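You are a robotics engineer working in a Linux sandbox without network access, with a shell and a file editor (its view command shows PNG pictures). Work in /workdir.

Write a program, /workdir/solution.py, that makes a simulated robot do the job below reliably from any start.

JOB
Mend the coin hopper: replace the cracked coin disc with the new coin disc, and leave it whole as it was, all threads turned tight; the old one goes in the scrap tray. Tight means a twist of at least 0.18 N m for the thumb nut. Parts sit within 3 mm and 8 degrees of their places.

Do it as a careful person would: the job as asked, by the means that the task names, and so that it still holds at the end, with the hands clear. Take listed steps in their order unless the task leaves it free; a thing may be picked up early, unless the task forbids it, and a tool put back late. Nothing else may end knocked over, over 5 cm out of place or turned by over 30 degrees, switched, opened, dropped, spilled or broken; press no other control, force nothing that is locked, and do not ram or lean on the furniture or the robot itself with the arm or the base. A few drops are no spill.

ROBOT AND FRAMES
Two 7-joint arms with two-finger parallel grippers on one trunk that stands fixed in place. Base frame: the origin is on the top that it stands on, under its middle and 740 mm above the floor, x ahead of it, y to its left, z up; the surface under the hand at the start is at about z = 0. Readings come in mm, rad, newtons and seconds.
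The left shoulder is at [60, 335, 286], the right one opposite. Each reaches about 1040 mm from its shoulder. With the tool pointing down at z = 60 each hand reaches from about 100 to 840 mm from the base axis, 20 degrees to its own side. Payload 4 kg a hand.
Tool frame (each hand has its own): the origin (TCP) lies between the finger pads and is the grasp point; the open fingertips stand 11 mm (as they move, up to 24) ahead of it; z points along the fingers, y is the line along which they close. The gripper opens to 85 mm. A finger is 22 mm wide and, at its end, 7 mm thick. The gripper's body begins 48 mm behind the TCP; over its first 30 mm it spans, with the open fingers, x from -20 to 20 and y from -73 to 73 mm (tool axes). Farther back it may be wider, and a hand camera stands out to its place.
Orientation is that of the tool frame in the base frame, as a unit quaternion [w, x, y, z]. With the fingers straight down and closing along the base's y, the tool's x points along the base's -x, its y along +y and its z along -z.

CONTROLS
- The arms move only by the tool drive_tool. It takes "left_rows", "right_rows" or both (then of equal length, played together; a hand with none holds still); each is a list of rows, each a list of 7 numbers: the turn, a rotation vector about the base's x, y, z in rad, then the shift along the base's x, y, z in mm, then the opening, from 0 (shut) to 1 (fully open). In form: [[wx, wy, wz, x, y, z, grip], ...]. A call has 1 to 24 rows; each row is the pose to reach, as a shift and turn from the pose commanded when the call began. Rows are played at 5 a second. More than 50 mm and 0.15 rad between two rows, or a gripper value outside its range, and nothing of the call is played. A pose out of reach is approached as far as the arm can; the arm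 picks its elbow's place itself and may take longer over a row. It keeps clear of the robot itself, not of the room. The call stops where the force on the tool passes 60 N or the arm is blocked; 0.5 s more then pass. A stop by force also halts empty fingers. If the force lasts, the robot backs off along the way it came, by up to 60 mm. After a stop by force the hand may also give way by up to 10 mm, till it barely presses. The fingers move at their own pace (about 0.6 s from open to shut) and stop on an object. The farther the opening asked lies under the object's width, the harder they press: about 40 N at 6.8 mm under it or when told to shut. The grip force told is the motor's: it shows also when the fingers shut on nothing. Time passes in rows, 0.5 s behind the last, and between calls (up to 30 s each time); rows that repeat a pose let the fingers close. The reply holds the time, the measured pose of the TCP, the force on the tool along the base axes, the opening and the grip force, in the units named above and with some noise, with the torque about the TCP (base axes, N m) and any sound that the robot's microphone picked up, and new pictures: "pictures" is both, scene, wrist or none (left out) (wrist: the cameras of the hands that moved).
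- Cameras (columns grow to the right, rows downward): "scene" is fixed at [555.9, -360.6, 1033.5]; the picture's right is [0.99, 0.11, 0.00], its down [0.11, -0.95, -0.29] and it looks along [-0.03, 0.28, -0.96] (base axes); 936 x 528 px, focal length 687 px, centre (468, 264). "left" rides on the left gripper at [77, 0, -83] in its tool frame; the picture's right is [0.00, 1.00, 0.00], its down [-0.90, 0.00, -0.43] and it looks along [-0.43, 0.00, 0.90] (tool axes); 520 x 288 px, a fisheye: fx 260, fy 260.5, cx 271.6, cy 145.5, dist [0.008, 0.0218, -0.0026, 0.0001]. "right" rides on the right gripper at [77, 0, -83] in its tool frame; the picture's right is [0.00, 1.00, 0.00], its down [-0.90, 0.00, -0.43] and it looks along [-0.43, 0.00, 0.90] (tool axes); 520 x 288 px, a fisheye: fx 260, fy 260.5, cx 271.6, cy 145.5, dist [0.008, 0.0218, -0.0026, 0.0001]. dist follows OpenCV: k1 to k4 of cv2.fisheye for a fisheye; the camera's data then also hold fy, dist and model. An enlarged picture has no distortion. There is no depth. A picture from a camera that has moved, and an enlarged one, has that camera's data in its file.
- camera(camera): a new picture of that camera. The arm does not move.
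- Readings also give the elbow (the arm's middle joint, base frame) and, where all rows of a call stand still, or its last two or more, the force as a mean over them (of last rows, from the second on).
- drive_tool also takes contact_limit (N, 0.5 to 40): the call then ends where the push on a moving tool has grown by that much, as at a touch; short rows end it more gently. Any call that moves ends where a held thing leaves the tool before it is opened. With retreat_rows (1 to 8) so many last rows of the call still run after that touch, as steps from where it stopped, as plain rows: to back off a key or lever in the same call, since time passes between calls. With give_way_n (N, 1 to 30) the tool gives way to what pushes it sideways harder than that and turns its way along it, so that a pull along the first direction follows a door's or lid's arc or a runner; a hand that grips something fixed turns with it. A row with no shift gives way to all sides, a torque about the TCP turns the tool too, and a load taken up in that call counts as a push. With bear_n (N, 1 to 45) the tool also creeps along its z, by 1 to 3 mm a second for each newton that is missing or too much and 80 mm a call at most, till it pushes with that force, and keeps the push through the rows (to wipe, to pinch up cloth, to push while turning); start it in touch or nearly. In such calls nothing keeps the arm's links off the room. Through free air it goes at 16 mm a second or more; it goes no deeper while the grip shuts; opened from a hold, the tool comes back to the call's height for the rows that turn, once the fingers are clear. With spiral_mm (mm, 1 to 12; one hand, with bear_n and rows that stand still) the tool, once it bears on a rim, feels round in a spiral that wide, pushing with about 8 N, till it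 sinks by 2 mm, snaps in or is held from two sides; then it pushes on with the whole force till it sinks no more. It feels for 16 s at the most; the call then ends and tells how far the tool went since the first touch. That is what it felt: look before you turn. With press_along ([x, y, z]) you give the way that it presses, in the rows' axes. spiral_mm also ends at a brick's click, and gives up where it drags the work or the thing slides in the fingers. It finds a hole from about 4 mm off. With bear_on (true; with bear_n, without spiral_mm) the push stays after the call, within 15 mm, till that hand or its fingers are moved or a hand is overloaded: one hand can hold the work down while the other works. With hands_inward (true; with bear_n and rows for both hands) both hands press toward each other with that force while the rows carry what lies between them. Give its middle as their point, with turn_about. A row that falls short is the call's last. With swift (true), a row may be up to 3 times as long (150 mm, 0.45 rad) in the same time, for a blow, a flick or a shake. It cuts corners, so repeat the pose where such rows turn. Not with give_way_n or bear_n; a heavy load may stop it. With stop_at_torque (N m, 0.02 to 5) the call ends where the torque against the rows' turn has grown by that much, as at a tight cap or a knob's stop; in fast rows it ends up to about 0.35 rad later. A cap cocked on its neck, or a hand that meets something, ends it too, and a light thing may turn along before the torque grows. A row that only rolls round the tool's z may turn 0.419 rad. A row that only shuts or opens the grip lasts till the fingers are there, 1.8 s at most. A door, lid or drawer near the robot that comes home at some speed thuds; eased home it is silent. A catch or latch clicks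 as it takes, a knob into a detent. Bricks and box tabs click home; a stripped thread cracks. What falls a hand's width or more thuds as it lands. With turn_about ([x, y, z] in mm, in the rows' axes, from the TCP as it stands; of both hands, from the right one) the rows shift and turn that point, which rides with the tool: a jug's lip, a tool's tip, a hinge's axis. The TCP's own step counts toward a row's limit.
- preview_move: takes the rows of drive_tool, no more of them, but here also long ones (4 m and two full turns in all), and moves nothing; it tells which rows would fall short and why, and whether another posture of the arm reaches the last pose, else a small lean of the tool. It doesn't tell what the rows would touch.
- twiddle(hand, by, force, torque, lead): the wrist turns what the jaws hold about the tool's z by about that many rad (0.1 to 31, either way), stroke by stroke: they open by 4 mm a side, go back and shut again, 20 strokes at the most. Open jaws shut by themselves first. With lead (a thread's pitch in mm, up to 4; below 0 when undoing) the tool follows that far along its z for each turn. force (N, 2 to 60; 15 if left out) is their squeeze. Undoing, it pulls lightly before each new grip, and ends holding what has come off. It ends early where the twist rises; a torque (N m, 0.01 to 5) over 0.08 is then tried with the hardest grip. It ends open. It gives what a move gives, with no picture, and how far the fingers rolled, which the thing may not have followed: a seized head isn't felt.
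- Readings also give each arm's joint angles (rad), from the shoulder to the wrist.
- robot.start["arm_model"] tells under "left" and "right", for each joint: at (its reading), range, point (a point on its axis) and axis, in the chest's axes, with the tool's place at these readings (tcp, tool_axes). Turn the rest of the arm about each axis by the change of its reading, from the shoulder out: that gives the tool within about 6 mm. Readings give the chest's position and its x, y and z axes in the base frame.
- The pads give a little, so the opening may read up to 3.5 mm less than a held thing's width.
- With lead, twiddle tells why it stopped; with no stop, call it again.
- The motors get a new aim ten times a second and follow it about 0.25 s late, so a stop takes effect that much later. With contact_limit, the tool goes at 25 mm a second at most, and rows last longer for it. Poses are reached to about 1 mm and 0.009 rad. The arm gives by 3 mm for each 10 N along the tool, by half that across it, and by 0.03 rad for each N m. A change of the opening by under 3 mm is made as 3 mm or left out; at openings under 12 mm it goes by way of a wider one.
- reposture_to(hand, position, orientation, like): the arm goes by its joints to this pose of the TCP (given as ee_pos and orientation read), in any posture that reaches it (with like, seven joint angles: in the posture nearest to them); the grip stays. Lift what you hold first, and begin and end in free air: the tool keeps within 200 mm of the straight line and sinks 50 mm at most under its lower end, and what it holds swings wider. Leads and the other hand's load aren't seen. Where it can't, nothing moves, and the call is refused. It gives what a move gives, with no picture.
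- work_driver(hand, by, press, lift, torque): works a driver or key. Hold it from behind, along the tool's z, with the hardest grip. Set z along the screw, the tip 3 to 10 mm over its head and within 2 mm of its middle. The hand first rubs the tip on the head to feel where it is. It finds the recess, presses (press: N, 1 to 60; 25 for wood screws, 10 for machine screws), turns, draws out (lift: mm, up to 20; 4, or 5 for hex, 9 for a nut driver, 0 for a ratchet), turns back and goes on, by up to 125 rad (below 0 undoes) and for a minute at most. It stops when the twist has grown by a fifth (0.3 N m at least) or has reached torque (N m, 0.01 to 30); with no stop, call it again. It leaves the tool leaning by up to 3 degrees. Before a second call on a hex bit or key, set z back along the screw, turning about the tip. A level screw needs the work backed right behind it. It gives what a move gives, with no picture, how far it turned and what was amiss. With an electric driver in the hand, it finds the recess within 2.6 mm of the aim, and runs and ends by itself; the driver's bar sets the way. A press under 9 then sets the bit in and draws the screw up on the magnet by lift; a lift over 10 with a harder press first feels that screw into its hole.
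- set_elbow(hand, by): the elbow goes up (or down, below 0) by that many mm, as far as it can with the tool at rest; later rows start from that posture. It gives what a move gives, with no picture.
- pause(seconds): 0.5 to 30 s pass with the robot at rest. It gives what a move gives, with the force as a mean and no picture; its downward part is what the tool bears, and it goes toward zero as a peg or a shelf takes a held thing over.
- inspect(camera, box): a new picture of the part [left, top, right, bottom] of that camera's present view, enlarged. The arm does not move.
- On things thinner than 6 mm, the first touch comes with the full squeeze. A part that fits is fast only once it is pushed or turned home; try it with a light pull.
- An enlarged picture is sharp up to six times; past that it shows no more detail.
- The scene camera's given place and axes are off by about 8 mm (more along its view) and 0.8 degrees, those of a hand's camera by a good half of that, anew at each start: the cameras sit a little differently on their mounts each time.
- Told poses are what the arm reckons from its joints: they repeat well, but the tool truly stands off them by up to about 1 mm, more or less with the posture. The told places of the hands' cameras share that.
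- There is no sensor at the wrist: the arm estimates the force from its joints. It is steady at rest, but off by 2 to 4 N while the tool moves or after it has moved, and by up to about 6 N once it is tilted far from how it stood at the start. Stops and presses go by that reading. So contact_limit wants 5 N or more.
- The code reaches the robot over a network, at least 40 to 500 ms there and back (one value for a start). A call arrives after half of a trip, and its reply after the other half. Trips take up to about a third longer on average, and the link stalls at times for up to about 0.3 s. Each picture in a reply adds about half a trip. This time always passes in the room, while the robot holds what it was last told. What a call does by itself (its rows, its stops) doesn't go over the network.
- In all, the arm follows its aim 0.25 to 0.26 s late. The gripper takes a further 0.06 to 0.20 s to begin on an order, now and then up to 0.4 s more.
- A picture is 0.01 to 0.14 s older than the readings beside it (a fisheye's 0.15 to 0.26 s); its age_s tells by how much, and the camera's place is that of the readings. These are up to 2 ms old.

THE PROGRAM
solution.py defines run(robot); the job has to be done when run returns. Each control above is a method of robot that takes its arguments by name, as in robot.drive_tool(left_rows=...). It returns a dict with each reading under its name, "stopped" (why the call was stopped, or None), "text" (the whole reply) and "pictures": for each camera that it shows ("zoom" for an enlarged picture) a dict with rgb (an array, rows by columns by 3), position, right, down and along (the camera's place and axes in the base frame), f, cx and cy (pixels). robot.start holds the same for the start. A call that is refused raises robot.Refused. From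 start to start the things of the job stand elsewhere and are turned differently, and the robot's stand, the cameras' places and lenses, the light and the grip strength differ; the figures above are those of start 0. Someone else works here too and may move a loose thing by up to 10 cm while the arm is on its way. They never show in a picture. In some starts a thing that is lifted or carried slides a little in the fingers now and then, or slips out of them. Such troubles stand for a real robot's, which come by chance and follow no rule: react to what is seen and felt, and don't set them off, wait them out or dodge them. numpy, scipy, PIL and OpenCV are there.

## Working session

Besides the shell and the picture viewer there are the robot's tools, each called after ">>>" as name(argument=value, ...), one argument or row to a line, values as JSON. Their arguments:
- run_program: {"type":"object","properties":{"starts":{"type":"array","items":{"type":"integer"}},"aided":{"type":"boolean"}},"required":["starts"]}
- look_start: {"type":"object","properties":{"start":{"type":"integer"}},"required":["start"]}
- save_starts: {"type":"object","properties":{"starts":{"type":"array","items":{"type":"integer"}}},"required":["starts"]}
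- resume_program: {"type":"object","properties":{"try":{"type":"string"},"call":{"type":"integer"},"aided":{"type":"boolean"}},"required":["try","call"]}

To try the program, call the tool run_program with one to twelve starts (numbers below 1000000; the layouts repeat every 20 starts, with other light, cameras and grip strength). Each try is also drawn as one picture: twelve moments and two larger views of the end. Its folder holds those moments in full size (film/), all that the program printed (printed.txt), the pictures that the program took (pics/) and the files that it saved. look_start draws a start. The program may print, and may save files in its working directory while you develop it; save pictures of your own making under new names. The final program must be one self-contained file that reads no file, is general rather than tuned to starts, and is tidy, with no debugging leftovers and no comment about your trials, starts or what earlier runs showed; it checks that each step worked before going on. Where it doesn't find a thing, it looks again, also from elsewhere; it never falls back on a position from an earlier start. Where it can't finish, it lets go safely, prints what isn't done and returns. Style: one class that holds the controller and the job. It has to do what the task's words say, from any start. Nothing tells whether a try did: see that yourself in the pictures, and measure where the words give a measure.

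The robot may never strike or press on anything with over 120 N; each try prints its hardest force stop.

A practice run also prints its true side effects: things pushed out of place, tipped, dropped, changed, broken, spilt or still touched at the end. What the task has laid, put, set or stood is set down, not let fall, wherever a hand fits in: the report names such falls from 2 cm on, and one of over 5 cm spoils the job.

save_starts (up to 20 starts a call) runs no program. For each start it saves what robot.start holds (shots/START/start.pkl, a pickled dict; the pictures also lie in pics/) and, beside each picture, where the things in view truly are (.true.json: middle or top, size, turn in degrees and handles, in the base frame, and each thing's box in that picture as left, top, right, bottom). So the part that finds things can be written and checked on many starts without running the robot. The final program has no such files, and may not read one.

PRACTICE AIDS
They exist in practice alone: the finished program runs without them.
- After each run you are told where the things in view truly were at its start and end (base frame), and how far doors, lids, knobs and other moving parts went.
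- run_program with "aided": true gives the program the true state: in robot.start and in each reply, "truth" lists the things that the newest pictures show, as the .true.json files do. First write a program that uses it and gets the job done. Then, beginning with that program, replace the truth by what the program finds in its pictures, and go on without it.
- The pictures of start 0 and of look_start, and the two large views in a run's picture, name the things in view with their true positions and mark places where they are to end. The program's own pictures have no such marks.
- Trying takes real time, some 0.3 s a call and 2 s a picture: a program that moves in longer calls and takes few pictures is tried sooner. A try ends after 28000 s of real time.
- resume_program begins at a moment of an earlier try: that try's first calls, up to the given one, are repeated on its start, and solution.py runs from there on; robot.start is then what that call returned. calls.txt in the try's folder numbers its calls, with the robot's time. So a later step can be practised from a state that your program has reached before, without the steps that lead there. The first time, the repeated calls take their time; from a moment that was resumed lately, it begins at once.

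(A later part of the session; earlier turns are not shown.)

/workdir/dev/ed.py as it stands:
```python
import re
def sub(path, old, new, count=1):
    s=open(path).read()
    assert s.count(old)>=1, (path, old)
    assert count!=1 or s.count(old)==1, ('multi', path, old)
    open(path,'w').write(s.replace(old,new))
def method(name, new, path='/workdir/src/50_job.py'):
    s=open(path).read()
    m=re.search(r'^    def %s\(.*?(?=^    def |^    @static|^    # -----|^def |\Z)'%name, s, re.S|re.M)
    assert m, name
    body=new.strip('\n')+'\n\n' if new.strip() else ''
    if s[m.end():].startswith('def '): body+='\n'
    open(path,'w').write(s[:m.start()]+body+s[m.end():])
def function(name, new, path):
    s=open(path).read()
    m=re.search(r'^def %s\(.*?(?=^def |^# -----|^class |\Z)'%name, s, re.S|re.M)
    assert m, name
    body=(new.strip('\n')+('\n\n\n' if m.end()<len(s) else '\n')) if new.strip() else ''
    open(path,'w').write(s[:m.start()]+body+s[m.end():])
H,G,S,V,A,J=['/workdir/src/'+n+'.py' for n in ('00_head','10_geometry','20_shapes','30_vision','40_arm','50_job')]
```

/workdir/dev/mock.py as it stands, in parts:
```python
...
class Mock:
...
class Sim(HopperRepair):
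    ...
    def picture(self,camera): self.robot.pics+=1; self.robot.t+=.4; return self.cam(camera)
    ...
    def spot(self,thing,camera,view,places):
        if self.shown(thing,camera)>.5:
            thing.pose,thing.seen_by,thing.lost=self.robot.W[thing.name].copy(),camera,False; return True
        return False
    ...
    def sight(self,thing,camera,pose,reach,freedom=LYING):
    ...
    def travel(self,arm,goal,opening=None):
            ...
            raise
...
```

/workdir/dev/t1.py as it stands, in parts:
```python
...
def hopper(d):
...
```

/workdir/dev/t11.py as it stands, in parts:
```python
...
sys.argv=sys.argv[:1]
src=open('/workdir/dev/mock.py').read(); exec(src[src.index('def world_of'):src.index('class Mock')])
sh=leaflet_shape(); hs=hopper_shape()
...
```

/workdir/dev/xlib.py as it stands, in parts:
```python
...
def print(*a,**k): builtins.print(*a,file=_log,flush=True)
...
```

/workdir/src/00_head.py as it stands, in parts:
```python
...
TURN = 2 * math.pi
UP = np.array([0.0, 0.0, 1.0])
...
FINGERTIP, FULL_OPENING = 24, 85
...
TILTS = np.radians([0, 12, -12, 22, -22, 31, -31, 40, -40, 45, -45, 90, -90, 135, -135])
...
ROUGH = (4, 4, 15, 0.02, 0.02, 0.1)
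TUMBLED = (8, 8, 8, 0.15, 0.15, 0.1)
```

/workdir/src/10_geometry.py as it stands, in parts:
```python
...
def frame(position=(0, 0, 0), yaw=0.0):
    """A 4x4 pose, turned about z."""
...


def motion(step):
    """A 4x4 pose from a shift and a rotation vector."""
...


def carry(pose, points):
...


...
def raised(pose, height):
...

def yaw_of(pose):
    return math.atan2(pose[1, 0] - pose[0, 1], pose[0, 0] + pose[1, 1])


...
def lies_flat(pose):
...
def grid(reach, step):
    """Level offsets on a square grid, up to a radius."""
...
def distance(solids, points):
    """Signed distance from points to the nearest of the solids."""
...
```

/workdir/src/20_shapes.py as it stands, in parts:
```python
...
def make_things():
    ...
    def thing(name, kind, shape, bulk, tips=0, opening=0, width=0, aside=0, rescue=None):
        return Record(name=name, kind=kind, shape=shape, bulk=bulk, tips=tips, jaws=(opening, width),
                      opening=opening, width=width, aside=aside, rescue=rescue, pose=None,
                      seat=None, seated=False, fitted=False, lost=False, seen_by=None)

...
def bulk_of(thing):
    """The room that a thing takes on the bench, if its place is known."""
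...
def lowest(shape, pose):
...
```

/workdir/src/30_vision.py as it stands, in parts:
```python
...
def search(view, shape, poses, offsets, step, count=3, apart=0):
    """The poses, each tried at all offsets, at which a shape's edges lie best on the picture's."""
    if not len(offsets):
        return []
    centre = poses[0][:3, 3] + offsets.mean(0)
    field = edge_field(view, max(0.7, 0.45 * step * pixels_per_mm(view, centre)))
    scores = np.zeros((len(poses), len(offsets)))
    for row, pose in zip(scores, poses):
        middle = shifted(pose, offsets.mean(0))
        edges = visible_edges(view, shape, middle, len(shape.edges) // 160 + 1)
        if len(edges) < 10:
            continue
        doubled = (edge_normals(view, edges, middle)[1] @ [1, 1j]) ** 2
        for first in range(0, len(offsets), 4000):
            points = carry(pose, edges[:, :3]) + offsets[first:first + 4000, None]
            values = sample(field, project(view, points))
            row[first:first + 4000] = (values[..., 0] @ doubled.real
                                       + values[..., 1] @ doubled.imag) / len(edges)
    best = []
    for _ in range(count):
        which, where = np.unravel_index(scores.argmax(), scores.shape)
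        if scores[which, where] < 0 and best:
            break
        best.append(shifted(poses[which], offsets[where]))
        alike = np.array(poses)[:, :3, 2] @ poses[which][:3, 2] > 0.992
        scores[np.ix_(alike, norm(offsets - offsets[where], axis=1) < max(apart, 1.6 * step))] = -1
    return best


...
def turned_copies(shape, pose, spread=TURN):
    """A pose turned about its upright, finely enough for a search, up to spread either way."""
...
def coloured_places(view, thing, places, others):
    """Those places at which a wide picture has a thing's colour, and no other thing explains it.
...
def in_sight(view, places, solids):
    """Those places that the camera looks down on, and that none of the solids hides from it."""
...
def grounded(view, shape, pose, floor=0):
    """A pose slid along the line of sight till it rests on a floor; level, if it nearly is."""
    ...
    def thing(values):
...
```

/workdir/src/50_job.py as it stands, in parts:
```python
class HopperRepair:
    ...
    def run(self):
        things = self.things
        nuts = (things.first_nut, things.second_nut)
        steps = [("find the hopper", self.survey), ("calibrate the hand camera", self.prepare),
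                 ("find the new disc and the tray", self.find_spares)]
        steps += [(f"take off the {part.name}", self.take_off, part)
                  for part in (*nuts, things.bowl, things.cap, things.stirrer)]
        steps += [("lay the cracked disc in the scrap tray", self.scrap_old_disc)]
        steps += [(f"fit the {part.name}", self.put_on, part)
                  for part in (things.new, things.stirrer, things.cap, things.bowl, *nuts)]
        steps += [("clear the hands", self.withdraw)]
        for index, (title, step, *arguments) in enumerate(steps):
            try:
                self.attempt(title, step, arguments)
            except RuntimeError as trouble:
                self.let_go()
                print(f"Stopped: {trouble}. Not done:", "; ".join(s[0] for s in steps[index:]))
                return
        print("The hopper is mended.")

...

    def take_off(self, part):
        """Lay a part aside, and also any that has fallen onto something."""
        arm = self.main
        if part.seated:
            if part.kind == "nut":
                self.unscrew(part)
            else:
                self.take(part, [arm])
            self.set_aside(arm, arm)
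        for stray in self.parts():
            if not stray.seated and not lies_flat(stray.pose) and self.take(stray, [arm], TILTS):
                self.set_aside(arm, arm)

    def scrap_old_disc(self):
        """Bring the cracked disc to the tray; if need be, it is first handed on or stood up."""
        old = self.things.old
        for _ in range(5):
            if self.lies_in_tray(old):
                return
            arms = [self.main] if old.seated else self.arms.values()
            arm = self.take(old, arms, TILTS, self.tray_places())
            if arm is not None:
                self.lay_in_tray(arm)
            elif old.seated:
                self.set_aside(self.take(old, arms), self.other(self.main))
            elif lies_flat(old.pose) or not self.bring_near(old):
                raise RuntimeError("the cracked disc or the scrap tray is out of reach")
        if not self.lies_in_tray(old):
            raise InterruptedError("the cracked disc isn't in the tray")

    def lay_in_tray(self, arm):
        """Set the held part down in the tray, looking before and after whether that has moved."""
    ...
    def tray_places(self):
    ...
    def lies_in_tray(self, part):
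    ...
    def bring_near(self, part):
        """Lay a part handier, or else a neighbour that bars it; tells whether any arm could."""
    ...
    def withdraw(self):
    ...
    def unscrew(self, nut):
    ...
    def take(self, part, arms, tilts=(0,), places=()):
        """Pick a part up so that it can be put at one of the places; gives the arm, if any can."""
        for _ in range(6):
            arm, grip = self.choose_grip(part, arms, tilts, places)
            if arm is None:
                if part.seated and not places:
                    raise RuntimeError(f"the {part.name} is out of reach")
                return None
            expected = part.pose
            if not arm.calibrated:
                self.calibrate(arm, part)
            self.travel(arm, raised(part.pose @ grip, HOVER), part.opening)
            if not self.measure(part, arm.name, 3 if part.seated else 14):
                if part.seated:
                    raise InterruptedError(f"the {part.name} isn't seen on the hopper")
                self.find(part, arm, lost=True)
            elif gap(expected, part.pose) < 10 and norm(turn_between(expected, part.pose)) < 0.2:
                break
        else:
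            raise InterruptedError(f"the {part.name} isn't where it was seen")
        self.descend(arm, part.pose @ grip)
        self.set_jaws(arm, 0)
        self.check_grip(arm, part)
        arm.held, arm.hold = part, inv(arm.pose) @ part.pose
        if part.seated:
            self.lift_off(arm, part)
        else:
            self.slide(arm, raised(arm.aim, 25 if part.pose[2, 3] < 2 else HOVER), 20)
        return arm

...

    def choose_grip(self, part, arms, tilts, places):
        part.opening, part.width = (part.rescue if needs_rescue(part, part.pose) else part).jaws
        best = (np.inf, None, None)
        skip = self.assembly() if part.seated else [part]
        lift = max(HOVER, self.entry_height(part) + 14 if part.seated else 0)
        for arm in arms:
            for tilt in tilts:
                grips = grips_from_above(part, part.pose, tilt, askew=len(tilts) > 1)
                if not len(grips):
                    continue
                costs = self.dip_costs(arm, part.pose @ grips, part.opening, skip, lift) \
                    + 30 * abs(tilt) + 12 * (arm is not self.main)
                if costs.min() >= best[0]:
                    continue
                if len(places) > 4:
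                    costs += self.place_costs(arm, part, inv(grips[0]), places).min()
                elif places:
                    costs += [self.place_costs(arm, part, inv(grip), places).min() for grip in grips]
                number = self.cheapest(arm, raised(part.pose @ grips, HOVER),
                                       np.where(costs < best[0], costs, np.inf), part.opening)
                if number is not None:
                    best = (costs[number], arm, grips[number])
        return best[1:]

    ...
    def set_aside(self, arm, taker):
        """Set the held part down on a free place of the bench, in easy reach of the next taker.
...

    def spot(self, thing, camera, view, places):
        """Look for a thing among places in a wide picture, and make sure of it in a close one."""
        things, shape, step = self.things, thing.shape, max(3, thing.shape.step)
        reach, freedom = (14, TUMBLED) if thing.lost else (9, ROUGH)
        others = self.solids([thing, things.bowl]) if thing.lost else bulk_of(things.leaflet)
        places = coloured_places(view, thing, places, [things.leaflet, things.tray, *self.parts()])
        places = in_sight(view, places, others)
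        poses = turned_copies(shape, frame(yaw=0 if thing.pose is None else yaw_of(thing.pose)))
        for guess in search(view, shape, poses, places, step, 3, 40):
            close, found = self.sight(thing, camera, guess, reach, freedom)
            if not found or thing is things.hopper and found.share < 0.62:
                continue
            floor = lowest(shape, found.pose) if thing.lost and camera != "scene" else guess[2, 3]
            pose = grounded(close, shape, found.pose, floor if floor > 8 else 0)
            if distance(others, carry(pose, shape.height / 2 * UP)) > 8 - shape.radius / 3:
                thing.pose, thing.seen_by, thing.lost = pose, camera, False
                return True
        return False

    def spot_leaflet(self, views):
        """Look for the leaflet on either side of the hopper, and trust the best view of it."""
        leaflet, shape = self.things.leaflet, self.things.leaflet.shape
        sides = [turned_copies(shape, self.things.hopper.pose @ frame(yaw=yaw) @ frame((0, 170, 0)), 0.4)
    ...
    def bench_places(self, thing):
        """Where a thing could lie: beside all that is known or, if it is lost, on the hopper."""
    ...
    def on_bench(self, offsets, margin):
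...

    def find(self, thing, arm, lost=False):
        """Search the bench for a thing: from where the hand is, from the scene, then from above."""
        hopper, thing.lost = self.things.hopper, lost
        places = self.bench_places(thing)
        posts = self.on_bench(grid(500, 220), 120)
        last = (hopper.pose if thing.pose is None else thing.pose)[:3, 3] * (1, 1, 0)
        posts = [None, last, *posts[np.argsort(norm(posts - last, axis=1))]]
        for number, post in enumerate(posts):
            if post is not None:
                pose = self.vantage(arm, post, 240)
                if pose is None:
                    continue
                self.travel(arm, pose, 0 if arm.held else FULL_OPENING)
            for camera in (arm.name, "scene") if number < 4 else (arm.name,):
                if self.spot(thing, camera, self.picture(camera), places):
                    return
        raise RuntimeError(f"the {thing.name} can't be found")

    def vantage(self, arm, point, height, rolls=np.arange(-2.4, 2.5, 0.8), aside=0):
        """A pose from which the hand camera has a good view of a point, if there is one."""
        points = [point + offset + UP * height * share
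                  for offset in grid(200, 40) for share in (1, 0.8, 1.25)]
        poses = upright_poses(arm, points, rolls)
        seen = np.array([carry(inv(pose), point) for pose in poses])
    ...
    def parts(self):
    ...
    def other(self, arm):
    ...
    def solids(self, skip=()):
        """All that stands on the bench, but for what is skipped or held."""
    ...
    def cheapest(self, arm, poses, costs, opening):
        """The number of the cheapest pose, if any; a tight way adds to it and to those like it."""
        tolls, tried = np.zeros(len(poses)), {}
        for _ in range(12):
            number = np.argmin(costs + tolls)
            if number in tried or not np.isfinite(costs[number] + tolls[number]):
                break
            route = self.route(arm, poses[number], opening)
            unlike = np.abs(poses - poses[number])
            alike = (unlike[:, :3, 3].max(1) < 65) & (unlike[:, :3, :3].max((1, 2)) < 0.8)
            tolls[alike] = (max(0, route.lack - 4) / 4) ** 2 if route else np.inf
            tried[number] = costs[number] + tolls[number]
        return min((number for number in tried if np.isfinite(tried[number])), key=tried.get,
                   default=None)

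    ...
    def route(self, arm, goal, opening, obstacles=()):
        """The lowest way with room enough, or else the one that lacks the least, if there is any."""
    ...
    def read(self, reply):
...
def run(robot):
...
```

```bash
cd /workdir && cat > /tmp/e.py <<'E'
exec(open('/workdir/dev/ed.py').read())
sub(S,"seat=None, seated=False, fitted=False, lost=False, seen_by=None)","seat=None, seated=False, fitted=False, lost=False, seen_by=None, sureness=0,\n                      tried=[])")
method('scrap_old_disc','''    def scrap_old_disc(self):
        """Bring the cracked disc to the tray; if need be, it is first handed on or stood up."""
        old = self.things.old
        for _ in range(5):
            arms = [self.main] if old.seated else self.arms.values()
            arm = self.take(old, arms, TILTS, self.tray_places())
            if arm is not None:
                self.lay_in_tray(arm)
            elif old.seated:
                self.set_aside(self.unseat(old), self.other(self.main))
            elif not self.lies_in_tray(old) and not self.bring_near(old):
                break
            if self.lies_in_tray(old):
                return
        raise RuntimeError("the cracked disc or the scrap tray is out of reach")
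''')
method('take_off','''    def take_off(self, part):
        """Lay a part aside, and also any that has fallen onto something."""
        arm = self.main
        if part.seated:
            self.set_aside(self.unseat(part), arm)
        for stray in self.parts():
            if not stray.seated and not lies_flat(stray.pose) and self.take(stray, [arm], TILTS):
                self.set_aside(arm, arm)

    def unseat(self, part):
        """Get a part off the hopper; gives the arm that then holds it."""
        if part.kind == "nut":
            self.unscrew(part)
        elif not self.take(part, [self.main]) and not self.take(part, [self.main], TILTS):
            raise RuntimeError(f"the {part.name} is out of reach")
        return self.main
''')
sub(J,'''                if part.seated and not places:
                    raise RuntimeError(f"the {part.name} is out of reach")
''','')
sub(J,'''            expected = part.pose
            if not arm.calibrated:''','''            expected = part.pose
            part.tried.append(part.pose @ grip)
            if not arm.calibrated:''')
sub(J,'''        arm.held, arm.hold = part, inv(arm.pose) @ part.pose
        if part.seated:''','''        arm.held, arm.hold, part.tried = part, inv(arm.pose) @ part.pose, []
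        if part.seated:''')
sub(J,'''    def choose_grip(self, part, arms, tilts, places):
''','''    def choose_grip(self, part, arms, tilts, places):
        """The handiest arm and grip; those that are like one tried in vain count as less handy."""
''')
sub(J,'''                    + 30 * abs(tilt) + 12 * (arm is not self.main)
''','''                    + 30 * abs(tilt) + 12 * (arm is not self.main) \\
                    + 15 * sum(alike(part.pose @ grips, pose, 8) for pose in part.tried)
''')
sub(J,'''            unlike = np.abs(poses - poses[number])
            alike = (unlike[:, :3, 3].max(1) < 65) & (unlike[:, :3, :3].max((1, 2)) < 0.8)
            tolls[alike] = (max(0, route.lack - 4) / 4) ** 2 if route else np.inf
''','''            toll = (max(0, route.lack - 4) / 4) ** 2 if route else np.inf
            tolls[alike(poses, poses[number], 65)] = toll
''')
sub(G,'''def yaw_of(pose):''','''def alike(poses, pose, within):
    """Which of some poses are near a pose and turned much like it."""
    unlike = np.abs(poses - pose)
    return (unlike[:, :3, 3].max(1) < within) & (unlike[:, :3, :3].max((1, 2)) < 0.8)


def yaw_of(pose):''')
sub(V,'''        alike = np.array(poses)[:, :3, 2] @ poses[which][:3, 2] > 0.992
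        scores[np.ix_(alike, norm(''','''        akin = np.array(poses)[:, :3, 2] @ poses[which][:3, 2] > 0.992
        scores[np.ix_(akin, norm(''')
method('spot','''    def spot(self, thing, camera, view, places):
        """Look for a thing among places in a wide picture, and make sure of it in close ones.

        The thing keeps the surest find that doesn't lie inside something else.
        """
        things, shape, step = self.things, thing.shape, max(3, thing.shape.step)
        reach, freedom = (14, TUMBLED) if thing.lost else (9, ROUGH)
        others = self.solids([thing, things.bowl]) if thing.lost else bulk_of(things.leaflet)
        places = coloured_places(view, thing, places, [things.leaflet, things.tray, *self.parts()])
        places = in_sight(view, places, others)
        poses = turned_copies(shape, frame(yaw=0 if thing.pose is None else yaw_of(thing.pose)))
        for guess in search(view, shape, poses, places, step, 3, 40):
            close, found = self.sight(thing, camera, guess, reach, freedom)
            if not found or found.share < max(thing.sureness, 0.62 * (thing is things.hopper)):
                continue
            floor = lowest(shape, found.pose) if thing.lost and camera != "scene" else guess[2, 3]
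            pose = grounded(close, shape, found.pose, floor if floor > 8 else 0)
            if distance(others, carry(pose, shape.height / 2 * UP)) > 8 - shape.radius / 3:
                thing.pose, thing.seen_by, thing.sureness = pose, camera, found.share
                if found.share > SURE or not thing.lost:
                    return
''')
method('find','''    def find(self, thing, arm, lost=False):
        """Search the bench for a thing: from where the hand is, from the scene, then from above.

        A lost thing is easily mistaken, so an unsure find counts only after further looks.
        """
        hopper, thing.lost, thing.sureness = self.things.hopper, lost, 0
        places = self.bench_places(thing)
        posts = self.on_bench(grid(500, 220), 120)
        last = (hopper.pose if thing.pose is None else thing.pose)[:3, 3] * (1, 1, 0)
        posts = [None, last, *posts[np.argsort(norm(posts - last, axis=1))]]
        for number, post in enumerate(posts):
            if post is not None:
                pose = self.vantage(arm, post, 240)
                if pose is None:
                    continue
                self.travel(arm, pose, 0 if arm.held else FULL_OPENING)
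            for camera in (arm.name, "scene") if number < 4 else (arm.name,):
                self.spot(thing, camera, self.picture(camera), places)
                if thing.sureness > lost * SURE * 0.9 ** number:
                    thing.lost = False
                    return
        raise RuntimeError(f"the {thing.name} can't be found")
''')
sub(H,'''TUMBLED = (8, 8, 8, 0.15, 0.15, 0.1)
''','''TUMBLED = (8, 8, 8, 0.15, 0.15, 0.1)
# The share of its edges that a picture has to bear out for a find to be beyond doubt.
SURE = 0.8
''')
E
python /tmp/e.py; cat dev/mock.py | cut -c1-220
```

```text
exec(open('/workdir/dev/dl.py').read())
import traceback
class Refused(Exception): pass
def world_of(s):
    T=truth0(s); g=lambda n:[t for t in T if t['name']==n]
    P=lambda t,z:frame((*t.get('centre',t.get('top'))[:2],z),math.radians(t['yaw']))
    W={}
    H=P(g('hopper bowl')[0],0)
    L=g('coin hopper leaflet')[0]; L=P(L,0)@frame((0,-96,0))
    if carry(inv(H),L[:3,3])[1]<0: H=H@frame(yaw=math.pi)
    W['hopper']=H; W['leaflet']=L
    TR={13:(19,-157),15:(79,-120),19:(224,-189)}
    tr=g('scrap'); W['scrap tray']=P(tr[0],0) if tr else frame((*TR[s%20],0))
    W['new coin disc']=P(g('coin disc')[0],0)
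    for n,k,x in (('cracked coin disc','disc',0),('stirrer','stirrer',0),('spindle cap','cap',0),('bowl','bowl',0),('first thumb nut','nut',88),('second thumb nut','nut',-88)):
        W[n]=H@frame((x,0,SEAT[k]))
    return W
class Mock:
    Refused=Refused
    def __init__(s,n,seed=None):
        s.start=pickle.load(open(f'/workdir/shots/{n if os.path.exists("/workdir/shots/%d"%n) else n%20}/start.pkl','rb')); s.W=world_of(n); s.t=0; s.calls=0; s.pics=0
        s.unfit={}; s.A={}; s.log=[]; s.warn=[]; s.things={t.name:t for t in vars(make_things()).values()}
        for a in SHOULDER:
            w,x,y,z=s.start[a+'_orientation']
            s.A[a]=Record(name=a,shoulder=np.array(SHOULDER[a],float),pose=motion([*s.start[a+'_ee_pos'],*Rotation.from_quat([x,y,z,w]).as_rotvec()]),width=85,held=None,hold=None,roll=s.start[a+'_joint angles'][6]*(1 if 
        s.thread={'first thumb nut':0,'second thumb nut':0}; s.minroom={}; s.minreach=(1e3,); s.trace=[]
    def reply(s,stopped=None,text=''):
        r={'stopped':stopped,'text':text,'t':s.t,'pictures':{}}; s.calls+=1; s.t+=0.3
        for a,A in s.A.items():
            q=Rotation.from_matrix(A.pose[:3,:3]).as_quat()
            _,m,u,sd=elbow_circle(A,A.pose[None])
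            r.update({a+'_ee_pos':list(A.pose[:3,3]),a+'_orientation':[q[3],*q[:3]],a+'_grip_width':A.width,a+'_torque':[0,0,A.tz],a+'_wrist_force':[0,0,0],a+'_joint angles':[0,.5,0,0,0,0]+[A.roll*(1 if a=='right' else -
        return r
    def pause(s,seconds): s.t+=seconds; return s.reply()
    def reposture_to(s,**k): s.t+=5; return s.reply()
    def set_elbow(s,hand,by): s.t+=1.5; s.A[hand].swing=s.A[hand].swing*.5; return s.reply()
    def support(s,name,pose):
        k=s.things[name].kind; H=s.W['hopper']; p=carry(inv(H),pose[:3,3])
        if k=='nut':
            if min(norm(p[:2]-(x,0)) for x in (88,-88))<3: return 64
        elif norm(p[:2])<3: return SEAT[k]
        if np.abs(carry(inv(s.W['scrap tray']),pose[:3,3])[:2]).max()<60: return 4
        return 0
    def drive_tool(s,left_rows=None,right_rows=None,**o):
        A=s.A['left' if left_rows else 'right']; rows=np.array(left_rows or right_rows)
        assert 1<=len(rows)<=24,len(rows)
        P0=A.pose.copy(); prev=P0; stopped=None; text=''; s.t+=0.5
        for r in rows:
            P=motion([0,0,0,*r[:3]])@P0; P[:3,3]=P0[:3,3]+r[3:6]
            d=gap(P,prev); w=turn_between(prev,P); pure=norm(np.cross(w,P[:3,2]))<0.01
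            assert d<=50 and norm(w)<=(0.419 if pure else 0.15),(d,w)
            s.t+=max(.2,d/25 if 'contact_limit' in o else 0)
            op=r[6]*85
            if A.held and op>s.things[A.held].width+1:
                n=A.held; A.held=None; A.tz=0
                drop=s.W[n][2,3]-s.support(n,s.W[n])
                if drop>3 and s.thread.get(n,99)>6: s.warn.append(f'drop {n} {drop:.0f}')
            if not A.held:
                for n,t in s.things.items():
                    if t.width and op<t.width-1<A.width:
                        tip=carry(inv(s.W[n])@A.pose,(0,0,24))
                        if abs(norm(tip[:2])-t.aside)<(12 if abs(A.pose[2,2])<.99 else 4) and abs(tip[2]-t.tips)<(9 if abs(A.pose[2,2])<.99 or t.kind=='nut' else 5) and not (n in('cracked coin disc','new coin disc','stir
                            A.held=n; A.hold=inv(A.pose)@s.W[n]; break
            A.width=s.things[A.held].width if A.held else op
            if A.held:
                n=A.held; Q=P@A.hold
                if n in s.thread and s.support(n,s.W[n])==64 and s.W[n][2,3]<=64.5 and (s.thread[n]<6 or w[2]<-.01):
                    s.thread[n]=min(s.thread[n],6)+w[2]/TURN
                    if s.thread[n]<=0: s.thread[n]=0; A.tz=0.45 if op<5 else 0.25
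                    s.W[n][2,3]=58+min(6,s.thread[n])
                    if P[2,3]-prev[2,3]>1 and abs(w[2])<.01 and s.thread[n]<6:
                        stopped='force'; 
                        if 'contact_limit' not in o: s.warn.append('pull on nut')
                    A.hold=inv(P)@s.W[n]
                else:
                    z=s.support(n,Q)
                    if Q[2,3]<z-1e-6 and P[2,3]<prev[2,3]:
                        if 'contact_limit' not in o and Q[2,3]<z-1: s.warn.append(f'ram {n} {Q[2,3]-z:.1f}')
                        P=raised(P,z-Q[2,3]); stopped='force' if o else None
                        if n=='spindle cap' and o.get('contact_limit',0)>13: text='heard: snap'
                    s.W[n]=P@A.hold
            A.pose=P; prev=P
            c=coordinates_of(A,P[None])[0]; dr=wrap(c[3]-A.roll); A.roll+=dr; A.swing=np.clip(A.swing+.5*dr,-1.35,1.35)
            if abs(A.roll)>3.05: s.warn.append(f'roll {A.roll:.2f} {A.name} call {s.calls}')
            rl=reach_left(A,P[None])[0]; s.minreach=min(s.minreach,(round(rl),s.calls,A.name))
            B=s.A['left' if A.name=='right' else 'right']
            mb,rb=body_balls(B,B.pose[None],B.width,(0,))
            sol=trunk_solids()+[placed(b,s.W[n]) for n,t in s.things.items() for b in t.bulk if n in('leaflet',)]+[block(ORIGIN,m,m,r_) for m,r_ in zip(mb[0],rb)] if s.check else []
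            if sol:
                m,r_=body_balls(A,P[None],A.width,(A.swing,A.swing) if abs(A.swing)<.3 else (-abs(A.swing),abs(A.swing)))
                for key,so in (('trunk',sol[:6]),('leaf',sol[6:8]+[block(s.W['hopper'],(-700,455,0),(700,500,900))]),('arm',sol[8:])):
                    d_=(distance(so,m)-r_)[0]; s.minroom[key]=min(s.minroom.get(key,(1e3,)),(round(d_.min()),s.calls,A.name[0],int(d_.argmin()),round(float(A.swing),1)))
            s.trace.append((s.calls,A.name,P[:3,3].copy(),A.roll))
            if stopped: break
        r=s.reply(stopped,text)
        if o.get('bear_n',0)>25 and not A.held: r['heard']='snap'
        return r
    check=True
class Sim(HopperRepair):
    def cam(self,camera):
        v=Record(**vars(self.cameras[camera].lens))
        if camera in self.arms: v.told=self.arms[camera].pose@self.arms[camera].mount
        v.pose=v.told; return v
    def picture(self,camera): self.robot.pics+=1; self.robot.t+=.4; return self.cam(camera)
    def shown(self,thing,camera):
        v=self.cam(camera); P=self.robot.W[thing.name]; pts=carry(P,thing.shape.edges[::5,:3])
        ok=inside(v,project(v,pts))&(carry(inv(v.pose),pts)[:,2]>0)
        if camera=='scene':
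            for a in self.arms.values():
                rays=pts[:,None]+(v.pose[:3,3]-pts)[:,None]*np.linspace(0,.8,30)[:,None]
                ok&=distance(self.arm_solids(a),rays).min(1)>0
        else:
            a=self.arms[camera]; rays=pts[:,None]+(v.pose[:3,3]-pts)[:,None]*np.linspace(0,.9,40)[:,None]
            ok&=distance(finger_blocks(a.pose,a.width),rays).min(1)>0
        return ok.mean()
    def spot(self,thing,camera,view,places):
        if self.shown(thing,camera)>.5:
            thing.pose,thing.seen_by,thing.lost=self.robot.W[thing.name].copy(),camera,False; return True
        return False
    def spot_leaflet(self,views):
        self.things.leaflet.pose,self.things.leaflet.seen_by=self.robot.W['leaflet'],'scene'; return True
    def sight(self,thing,camera,pose,reach,freedom=LYING):
        P=self.robot.W[thing.name].copy(); self.robot.pics+=1; self.robot.t+=.4
        sh=self.shown(thing,camera)
        if thing.shape.period: P=P@frame(yaw=round(wrap(yaw_of(pose)-yaw_of(P))/thing.shape.period)*thing.shape.period)
        else: P=P@frame(yaw=wrap(yaw_of(pose)-yaw_of(P)))
        if sh<.5: self.robot.warn.append(f'view {thing.name} {sh:.2f}')
        return self.cam(camera),Record(pose=P,share=1,shown=sh) if sh>.3 and norm((P-pose)[:2,3])<reach+2 else None
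    def unfitness(self,arm):
        c=super().unfitness(arm); self.robot.unfit[arm.name[0]]=round(float(c),1)
        return c-float(os.environ.get('BIAS_'+arm.name[0].upper(),0))
    def check_hold(self,arm,most_lean): self.robot.pics+=1; self.robot.t+=.4
    def attempt(self,title,step,arguments):
        t=time.process_time(); c=self.robot.calls; t0=self.robot.t
        if self.robot.mover: self.robot.mover(title)
        super().attempt(title,step,arguments)
        self.robot.log.append((title,round(time.process_time()-t,1),self.robot.calls-c,round(self.robot.t-t0)))
    def set_down(self,arm,place):
        self.robot.log.append(('   down',arm.name,arm.held.name,place[:2,3].round(),round(math.degrees(lean_of(arm.pose@DOWN)))))
        super().set_down(arm,place)
    def park(self,arm,*busy):
        super().park(arm,*busy); self.robot.log.append(('park',self.robot.calls,arm.name,arm.pose[:3,3].round(),self.coordinates(arm)[[0,1,3]].round(1)))
    def travel(self,arm,goal,opening=None):
        try: super().travel(arm,goal,opening)
        except InterruptedError:
            if '-d' in sys.argv:
                print([f.name for f in traceback.extract_stack()[-5:]],arm.name,arm.held and arm.held.name,self.coordinates(arm),coordinates_of(arm,goal[None]),arm.pose[:3,3],goal[:3,3])
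                P=np.array([arm.pose,goal]); print(reach_left(arm,P)); print(self.clearance(arm,P,self.solids()+self.arm_solids(self.other(arm)),36).round())
                print({t.name:t.pose[:2,3] for t in vars(self.things).values()}); sys.argv.remove('-d')
            raise
Mock.mover=None
if __name__=='__main__':
    import io,contextlib
    verbose='-v' in sys.argv
    for n in [int(a) for a in sys.argv[1:] if a.isdigit()]:
        R=Mock(n); J=Sim(R); out=io.StringIO(); t=time.process_time()
        if '-m' in sys.argv:
            rng=np.random.default_rng(n)
            def mover(title):
                for key,name in (('fit the new','new coin disc'),('lay the','scrap tray'),('fit the stirrer','stirrer'),('fit the bowl','bowl'),('fit the first','first thumb nut')):
                    if title.startswith(key) and rng.random()<.5:
                        for _ in range(50):
                            a=rng.uniform(0,TURN); P=frame(rng.uniform(40,100)*np.array([math.cos(a),math.sin(a),0]))@R.W[name]@frame(yaw=rng.uniform(-.5,.5))
                            sol=trunk_solids()+[placed(b,R.W[m]) for m,t_ in R.things.items() if m!=name for b in t_.bulk]+[drum(R.W['scrap tray'],60,0,30)]*(name!='scrap tray')
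                            if distance(sol,carry(P,outline(R.things[name]))).min()>12: R.W[name]=P; R.log.append(('   moved',name,P[:2,3].round())); break
            R.mover=mover
        with contextlib.redirect_stdout(out):
            try: J.run()
            except Exception: print(traceback.format_exc())
        print(f'== {n} {J.main and J.main.name} {list(R.unfit.values())} t {R.t:.0f} cpu {time.process_time()-t:.0f}',*[f'{k}{v}'.replace("'","").replace(" ","") for k,v in R.minroom.items() if v[0]<40],'reach',R.minreac
        print('\n'.join(l for l in out.getvalue().split('\n') if l and not l.startswith('Done')))
        for l in R.log:
            if verbose or '-p' in sys.argv and l[0]=='park' or l[0].startswith('   ') and (l[0]=='   moved' or l[1]!=J.main.name or l[4]>25): print('  ',*l)
```

```bash
cd /workdir && sed -i 's/thing.pose,thing.seen_by,thing.lost=self.robot.W\[thing.name\].copy(),camera,False; return True/thing.pose,thing.seen_by,thing.sureness=self.robot.W[thing.name].copy(),camera,1; return True/' dev/mock.py && cat > dev/t_grips.py <<'E'
__name__='x'
exec(open('/workdir/dev/mock.py').read())
import io,contextlib,collections
class Stop(Exception): pass
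res=collections.defaultdict(list); bad=[]
for n in eval(sys.argv[1]):
    R=Mock(n); R.check=False; J=Sim(R)
    def mover(title):
        if title.startswith('fit the spindle'): raise Stop
    R.mover=mover
    with contextlib.redirect_stdout(io.StringIO()):
        try: J.run()
        except Stop: pass
    T=J.things; rng=np.random.default_rng(n); J.withdraw()
    for k in range(18):
        part=(T.first_nut,T.second_nut,T.first_nut,T.second_nut,T.first_nut,T.cap)[k%6]; home=part.pose
        u=np.clip(rng.uniform(-.3,1.3),0,1); p=(home[:3,3]*u+part.seat[:3,3]*(1-u))*(1,1,0)
        lean=(0,TURN/4,TURN/2)[k//6]; sol=J.solids([part]); a=rng.uniform(0,TURN); d=np.array([math.cos(a),math.sin(a),0]); r=part.shape.radius
        while distance(sol,p+(0,0,12))<r: p=p+d
        for _ in range(int(rng.exponential(90 if k//6==1 else 45))):
            if distance(sol,p+d+(0,0,12))<r or not len(J.on_bench(carry(inv(T.hopper.pose),p)[None],10)): break
            p=p+d
        P=frame(p,a+rng.normal(0,.5))@motion([0,0,0,lean,0,0])@frame((0,0,-part.shape.height/2)); P=raised(P,-lowest(part.shape,P))
        part.pose=P; arm,g=J.choose_grip(part,J.arms.values(),TILTS,()); res[k//6].append(arm is not None)
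        if arm is None: bad.append(f"{n%20}{part.kind[0]}{k//6}{carry(inv(T.hopper.pose),p)[:2].round().astype(int).tolist()}{min((t for t in vars(T).values() if t is not part),key=lambda t:distance(bulk_of(t),p+(0,0,12))).kind[:4]}{distance(sol,p+(0,0,12))-r:.0f}".replace(' ',''))
        part.pose=home
print({k:(sum(v),len(v)) for k,v in res.items()},*bad)
E
time (python dev/t_grips.py "range(60,70)" & python dev/t_grips.py "range(70,80)"; wait)
```

```text
{0: (59, 60), 1: (32, 60), 2: (49, 60)} 0n1[-160,-7]hopp18 0n1[113,78]hopp7 0n1[-157,0]hopp15 0n1[34,-78]hopp1 0n2[136,36]hopp10 0n2[69,84]leaf3 0c2[-32,-88]hopp10 1n1[-36,-76]hopp2 1c1[-30,77]hopp0 2n1[142,-2]hopp0 2n1[-37,89]leaf1 2n1[123,-39]hopp1 2c1[30,-79]hopp1 2n2[103,80]leaf0 3n1[-214,-51]hopp80 3n1[-86,-73]hopp1 3n1[-153,31]hopp16 4n1[-184,85]leaf1 4c1[282,37]tray0 4n2[59,81]leaf1 5n1[35,-78]hopp1 5n1[-12,-90]hopp6 5n1[94,-93]hopp21 5n1[47,-86]hopp14 6n1[-167,72]leaf1 6c1[293,203]bowl0 6n2[-122,-48]hopp0 7n0[2,-85]hopp1 7n1[158,-199]hopp95 7n1[-60,-89]hopp17 7c1[142,27]hopp8 7n2[123,52]hopp1 8n2[-18,-93]hopp9 8n2[132,-90]tray1 8n2[57,75]hopp3 9n1[143,4]hopp1 9n1[218,84]cap0 9n1[195,-40]nut5 9c1[119,62]hopp0 9n2[37,96]leaf0
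{0: (60, 60), 1: (32, 60), 2: (48, 60)} 10n1[120,-88]hopp19 10n1[-117,182]leaf1 10n1[59,-93]hopp21 10c1[-7,-128]bowl0 10n2[156,-6]tray1 11n1[135,37]hopp11 11n1[-378,-54]bowl13 11n1[139,23]hopp1 11n1[-123,-45]hopp1 11n1[222,102]cap0 11c1[121,24]hopp1 11n2[-154,-116]bowl0 12n1[-92,96]hopp24 12n1[111,-79]hopp7 12n1[-143,47]hopp21 12c1[23,171]leaf0 13n1[-15,-88]hopp4 13c1[97,74]hopp5 13n2[37,-73]hopp1 13n2[127,27]hopp1 14n1[212,-90]nut1 14n1[-137,24]hopp0 14n1[70,173]leaf0 14c1[126,172]leaf0 14n2[122,-29]hopp0 14n2[160,-15]tray13 15n1[281,-69]tray27 15c1[-53,90]hopp21 15n2[356,211]tray110 15n2[-45,82]hopp10 16n1[151,131]leaf0 16n1[-127,-63]hopp6 16n1[30,120]leaf0 16n2[45,-72]hopp0 16c2[1,121]leaf0 17n1[91,-88]hopp16 17c1[11,-101]hopp20 17n2[-160,44]nut4 18n1[144,34]tray0 18n2[124,53]tray1
real	1m31.200s
user	2m53.400s
sys	0m0.209s
```

```bash
cd /workdir && ls && wc -l src/*.py && cat dev/build.sh && cat dev/t_grips.py
```

```text
__pycache__
dev
exp
lay.py
m0.png
m1.png
m12.png
m16.png
m4.png
m8.png
pics
runs
shots
solution.py
src
src_bak_027
src_bak_033
src_bak_035
src_bak_037
src_bak_038
src_bak_041
src_bak_043
start0
v.png
   45 src/00_head.py
  115 src/10_geometry.py
  243 src/20_shapes.py
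  277 src/30_vision.py
  156 src/40_arm.py
 1020 src/50_job.py
 1856 total
#!/bin/bash
# build.sh [tail.py ...] -> solution.py
cd /workdir; cat src/[0-8]*.py "$@" > solution.py; python3 -m py_compile solution.py && wc -l solution.py
__name__='x'
exec(open('/workdir/dev/mock.py').read())
import io,contextlib,collections
class Stop(Exception): pass
res=collections.defaultdict(list); bad=[]
for n in eval(sys.argv[1]):
    R=Mock(n); R.check=False; J=Sim(R)
    def mover(title):
        if title.startswith('fit the spindle'): raise Stop
    R.mover=mover
    with contextlib.redirect_stdout(io.StringIO()):
        try: J.run()
        except Stop: pass
    T=J.things; rng=np.random.default_rng(n); J.withdraw()
    for k in range(18):
        part=(T.first_nut,T.second_nut,T.first_nut,T.second_nut,T.first_nut,T.cap)[k%6]; home=part.pose
        u=np.clip(rng.uniform(-.3,1.3),0,1); p=(home[:3,3]*u+part.seat[:3,3]*(1-u))*(1,1,0)
        lean=(0,TURN/4,TURN/2)[k//6]; sol=J.solids([part]); a=rng.uniform(0,TURN); d=np.array([math.cos(a),math.sin(a),0]); r=part.shape.radius
        while distance(sol,p+(0,0,12))<r: p=p+d
        for _ in range(int(rng.exponential(90 if k//6==1 else 45))):
            if distance(sol,p+d+(0,0,12))<r or not len(J.on_bench(carry(inv(T.hopper.pose),p)[None],10)): break
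            p=p+d
        P=frame(p,a+rng.normal(0,.5))@motion([0,0,0,lean,0,0])@frame((0,0,-part.shape.height/2)); P=raised(P,-lowest(part.shape,P))
        part.pose=P; arm,g=J.choose_grip(part,J.arms.values(),TILTS,()); res[k//6].append(arm is not None)
        if arm is None: bad.append(f"{n%20}{part.kind[0]}{k//6}{carry(inv(T.hopper.pose),p)[:2].round().astype(int).tolist()}{min((t for t in vars(T).values() if t is not part),key=lambda t:distance(bulk_of(t),p+(0,0,12))).kind[:4]}{distance(sol,p+(0,0,12))-r:.0f}".replace(' ',''))
        part.pose=home
print({k:(sum(v),len(v)) for k,v in res.items()},*bad)
```

```bash
cd /workdir && cat src/00_head.py src/10_geometry.py
```

```text
"""Mend the coin hopper: replace its cracked coin disc and put it together again.

Things are found by fitting models of their edges to pictures. One arm does all work on the
hopper, after calibrating its hand camera there; the other is parked, and helps only with a disc
or tray that the first can't reach. Lengths are in mm, angles in rad and poses are 4x4 matrices.

A step that goes amiss raises InterruptedError and is tried again once the hand is free and every
part is accounted for. RuntimeError ends the job.
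"""
import math
from types import SimpleNamespace as Record

import cv2
import numpy as np
from numpy.linalg import inv, norm
from scipy.optimize import least_squares
from scipy.spatial.transform import Rotation

TURN = 2 * math.pi
UP = np.array([0.0, 0.0, 1.0])
ORIGIN = np.eye(4)

# The hopper's x runs through both studs, its y towards the leaflet and the wall behind it.
BODY, STUD = np.array([108, 58, 54]), 88
SEAT = {"disc": 46, "stirrer": 65, "cap": 80, "bowl": 54, "nut": 58}
PIN_TOP, STUD_TOP, TRAY_FLOOR = 92, 70, 4
PITCH, THREAD_TURNS, TIGHT = 1.0, 6, 0.18
BENCH = np.array([[-630, -380], [630, 450]])
PAGE_LEAN = math.radians(60)

# The arms.
SHOULDER = {"left": (60, 335, 286), "right": (60, -335, 286)}
UPPER_ARM, FOREARM, HAND = 421, 314, 310
FINGERTIP, FULL_OPENING = 24, 85
DOWN = np.diag([1.0, -1.0, -1.0, 1.0])
HOVER, PARKED = 45, 400
TILTS = np.radians([0, 12, -12, 22, -22, 31, -31, 40, -40, 45, -45, 90, -90, 135, -135])

# How far a fit may shift and turn a thing: on the table, about level, seen roughly, or fallen.
LYING = (4, 4, 0.001, 1e-5, 1e-5, 0.1)
LOOSE = (4, 4, 4, 0.02, 0.02, 0.1)
ROUGH = (4, 4, 15, 0.02, 0.02, 0.1)
TUMBLED = (8, 8, 8, 0.15, 0.15, 0.1)
# The share of its edges that a picture has to bear out for a find to be beyond doubt.
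SURE = 0.8


# ---------------------------------------------------------------- geometry

def frame(position=(0, 0, 0), yaw=0.0):
    """A 4x4 pose, turned about z."""
    return motion([*position, 0, 0, yaw])


def motion(step):
    """A 4x4 pose from a shift and a rotation vector."""
    pose = np.eye(4)
    pose[:3, 3] = step[:3]
    pose[:3, :3] = Rotation.from_rotvec(step[3:]).as_matrix()
    return pose


def carry(pose, points):
    return np.asarray(points, float) @ pose[:3, :3].T + pose[:3, 3]


def shifted(pose, shift):
    return frame(shift) @ pose


def raised(pose, height):
    return shifted(pose, (0, 0, height))


def backed(tool, length):
    """A tool pose drawn back along the fingers."""
    return tool @ frame(-length * UP)


def turn_between(start, end):
    return Rotation.from_matrix(end[:3, :3] @ start[:3, :3].T).as_rotvec()


def gap(first, second):
    return norm(first[:3, 3] - second[:3, 3])


def alike(poses, pose, within):
    """Which of some poses are near a pose and turned much like it."""
    unlike = np.abs(poses - pose)
    return (unlike[:, :3, 3].max(1) < within) & (unlike[:, :3, :3].max((1, 2)) < 0.8)


def yaw_of(pose):
    return math.atan2(pose[1, 0] - pose[0, 1], pose[0, 0] + pose[1, 1])


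def lean_of(pose):
    return math.acos(np.clip(pose[2, 2], -1, 1))


def swung(pose, axis):
    """A pose turned by the least that lays its z along an axis."""
    across = np.cross(pose[:3, 2], axis)
    turn = unit(across) * math.atan2(norm(across), pose[:3, 2] @ axis)
    return motion([*pose[:3, 3], *turn]) @ frame(-pose[:3, 3]) @ pose


def lies_flat(pose):
    return lean_of(pose) < 0.06 and pose[2, 3] < TRAY_FLOOR + 3


def wrap(angle, period=TURN):
    return (angle + period / 2) % period - period / 2


def unit(vectors):
    return vectors / (norm(vectors, axis=-1, keepdims=True) + 1e-9)


def grid(reach, step):
    """Level offsets on a square grid, up to a radius."""
    line = np.arange(-(reach // step), reach // step + 1) * step
    points = np.stack(np.meshgrid(line, line, [0.0]), -1).reshape(-1, 3)
    return points[norm(points, axis=1) <= reach + step / 2]


def block(pose, low, high, round_by=0.0):
    """A box with rounded edges; with no width it is a rod or a ball."""
    low, high = np.array(low, float), np.array(high, float)
    return Record(inverse=inv(pose @ frame((low + high) / 2)), half=(high - low) / 2,
                  radius=round_by, drum=False)


def drum(pose, radius, low, high):
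    """A cylinder along the z of a pose."""
    return Record(inverse=inv(pose @ frame((0, 0, (low + high) / 2))),
                  half=np.array([radius, (high - low) / 2]), radius=0.0, drum=True)


def rod(start, end, radius):
    along = np.subtract(end, start)
    return block(swung(frame(start), along), (0, 0, 0), (0, 0, norm(along)), radius)


def distance(solids, points):
    """Signed distance from points to the nearest of the solids."""
    least = np.full(points.shape[:-1], 1e3)
    for solid in solids:
        local = np.abs(carry(solid.inverse, points))
        if solid.drum:
            local = np.stack([np.hypot(local[..., 0], local[..., 1]), local[..., 2]], -1)
        over = local - solid.half
        away = norm(np.maximum(over, 0), axis=-1) + np.minimum(over.max(-1), 0)
        least = np.minimum(least, away - solid.radius)
    return least


def placed(solid, pose):
    return Record(**{**vars(solid), "inverse": solid.inverse @ inv(pose)})
```

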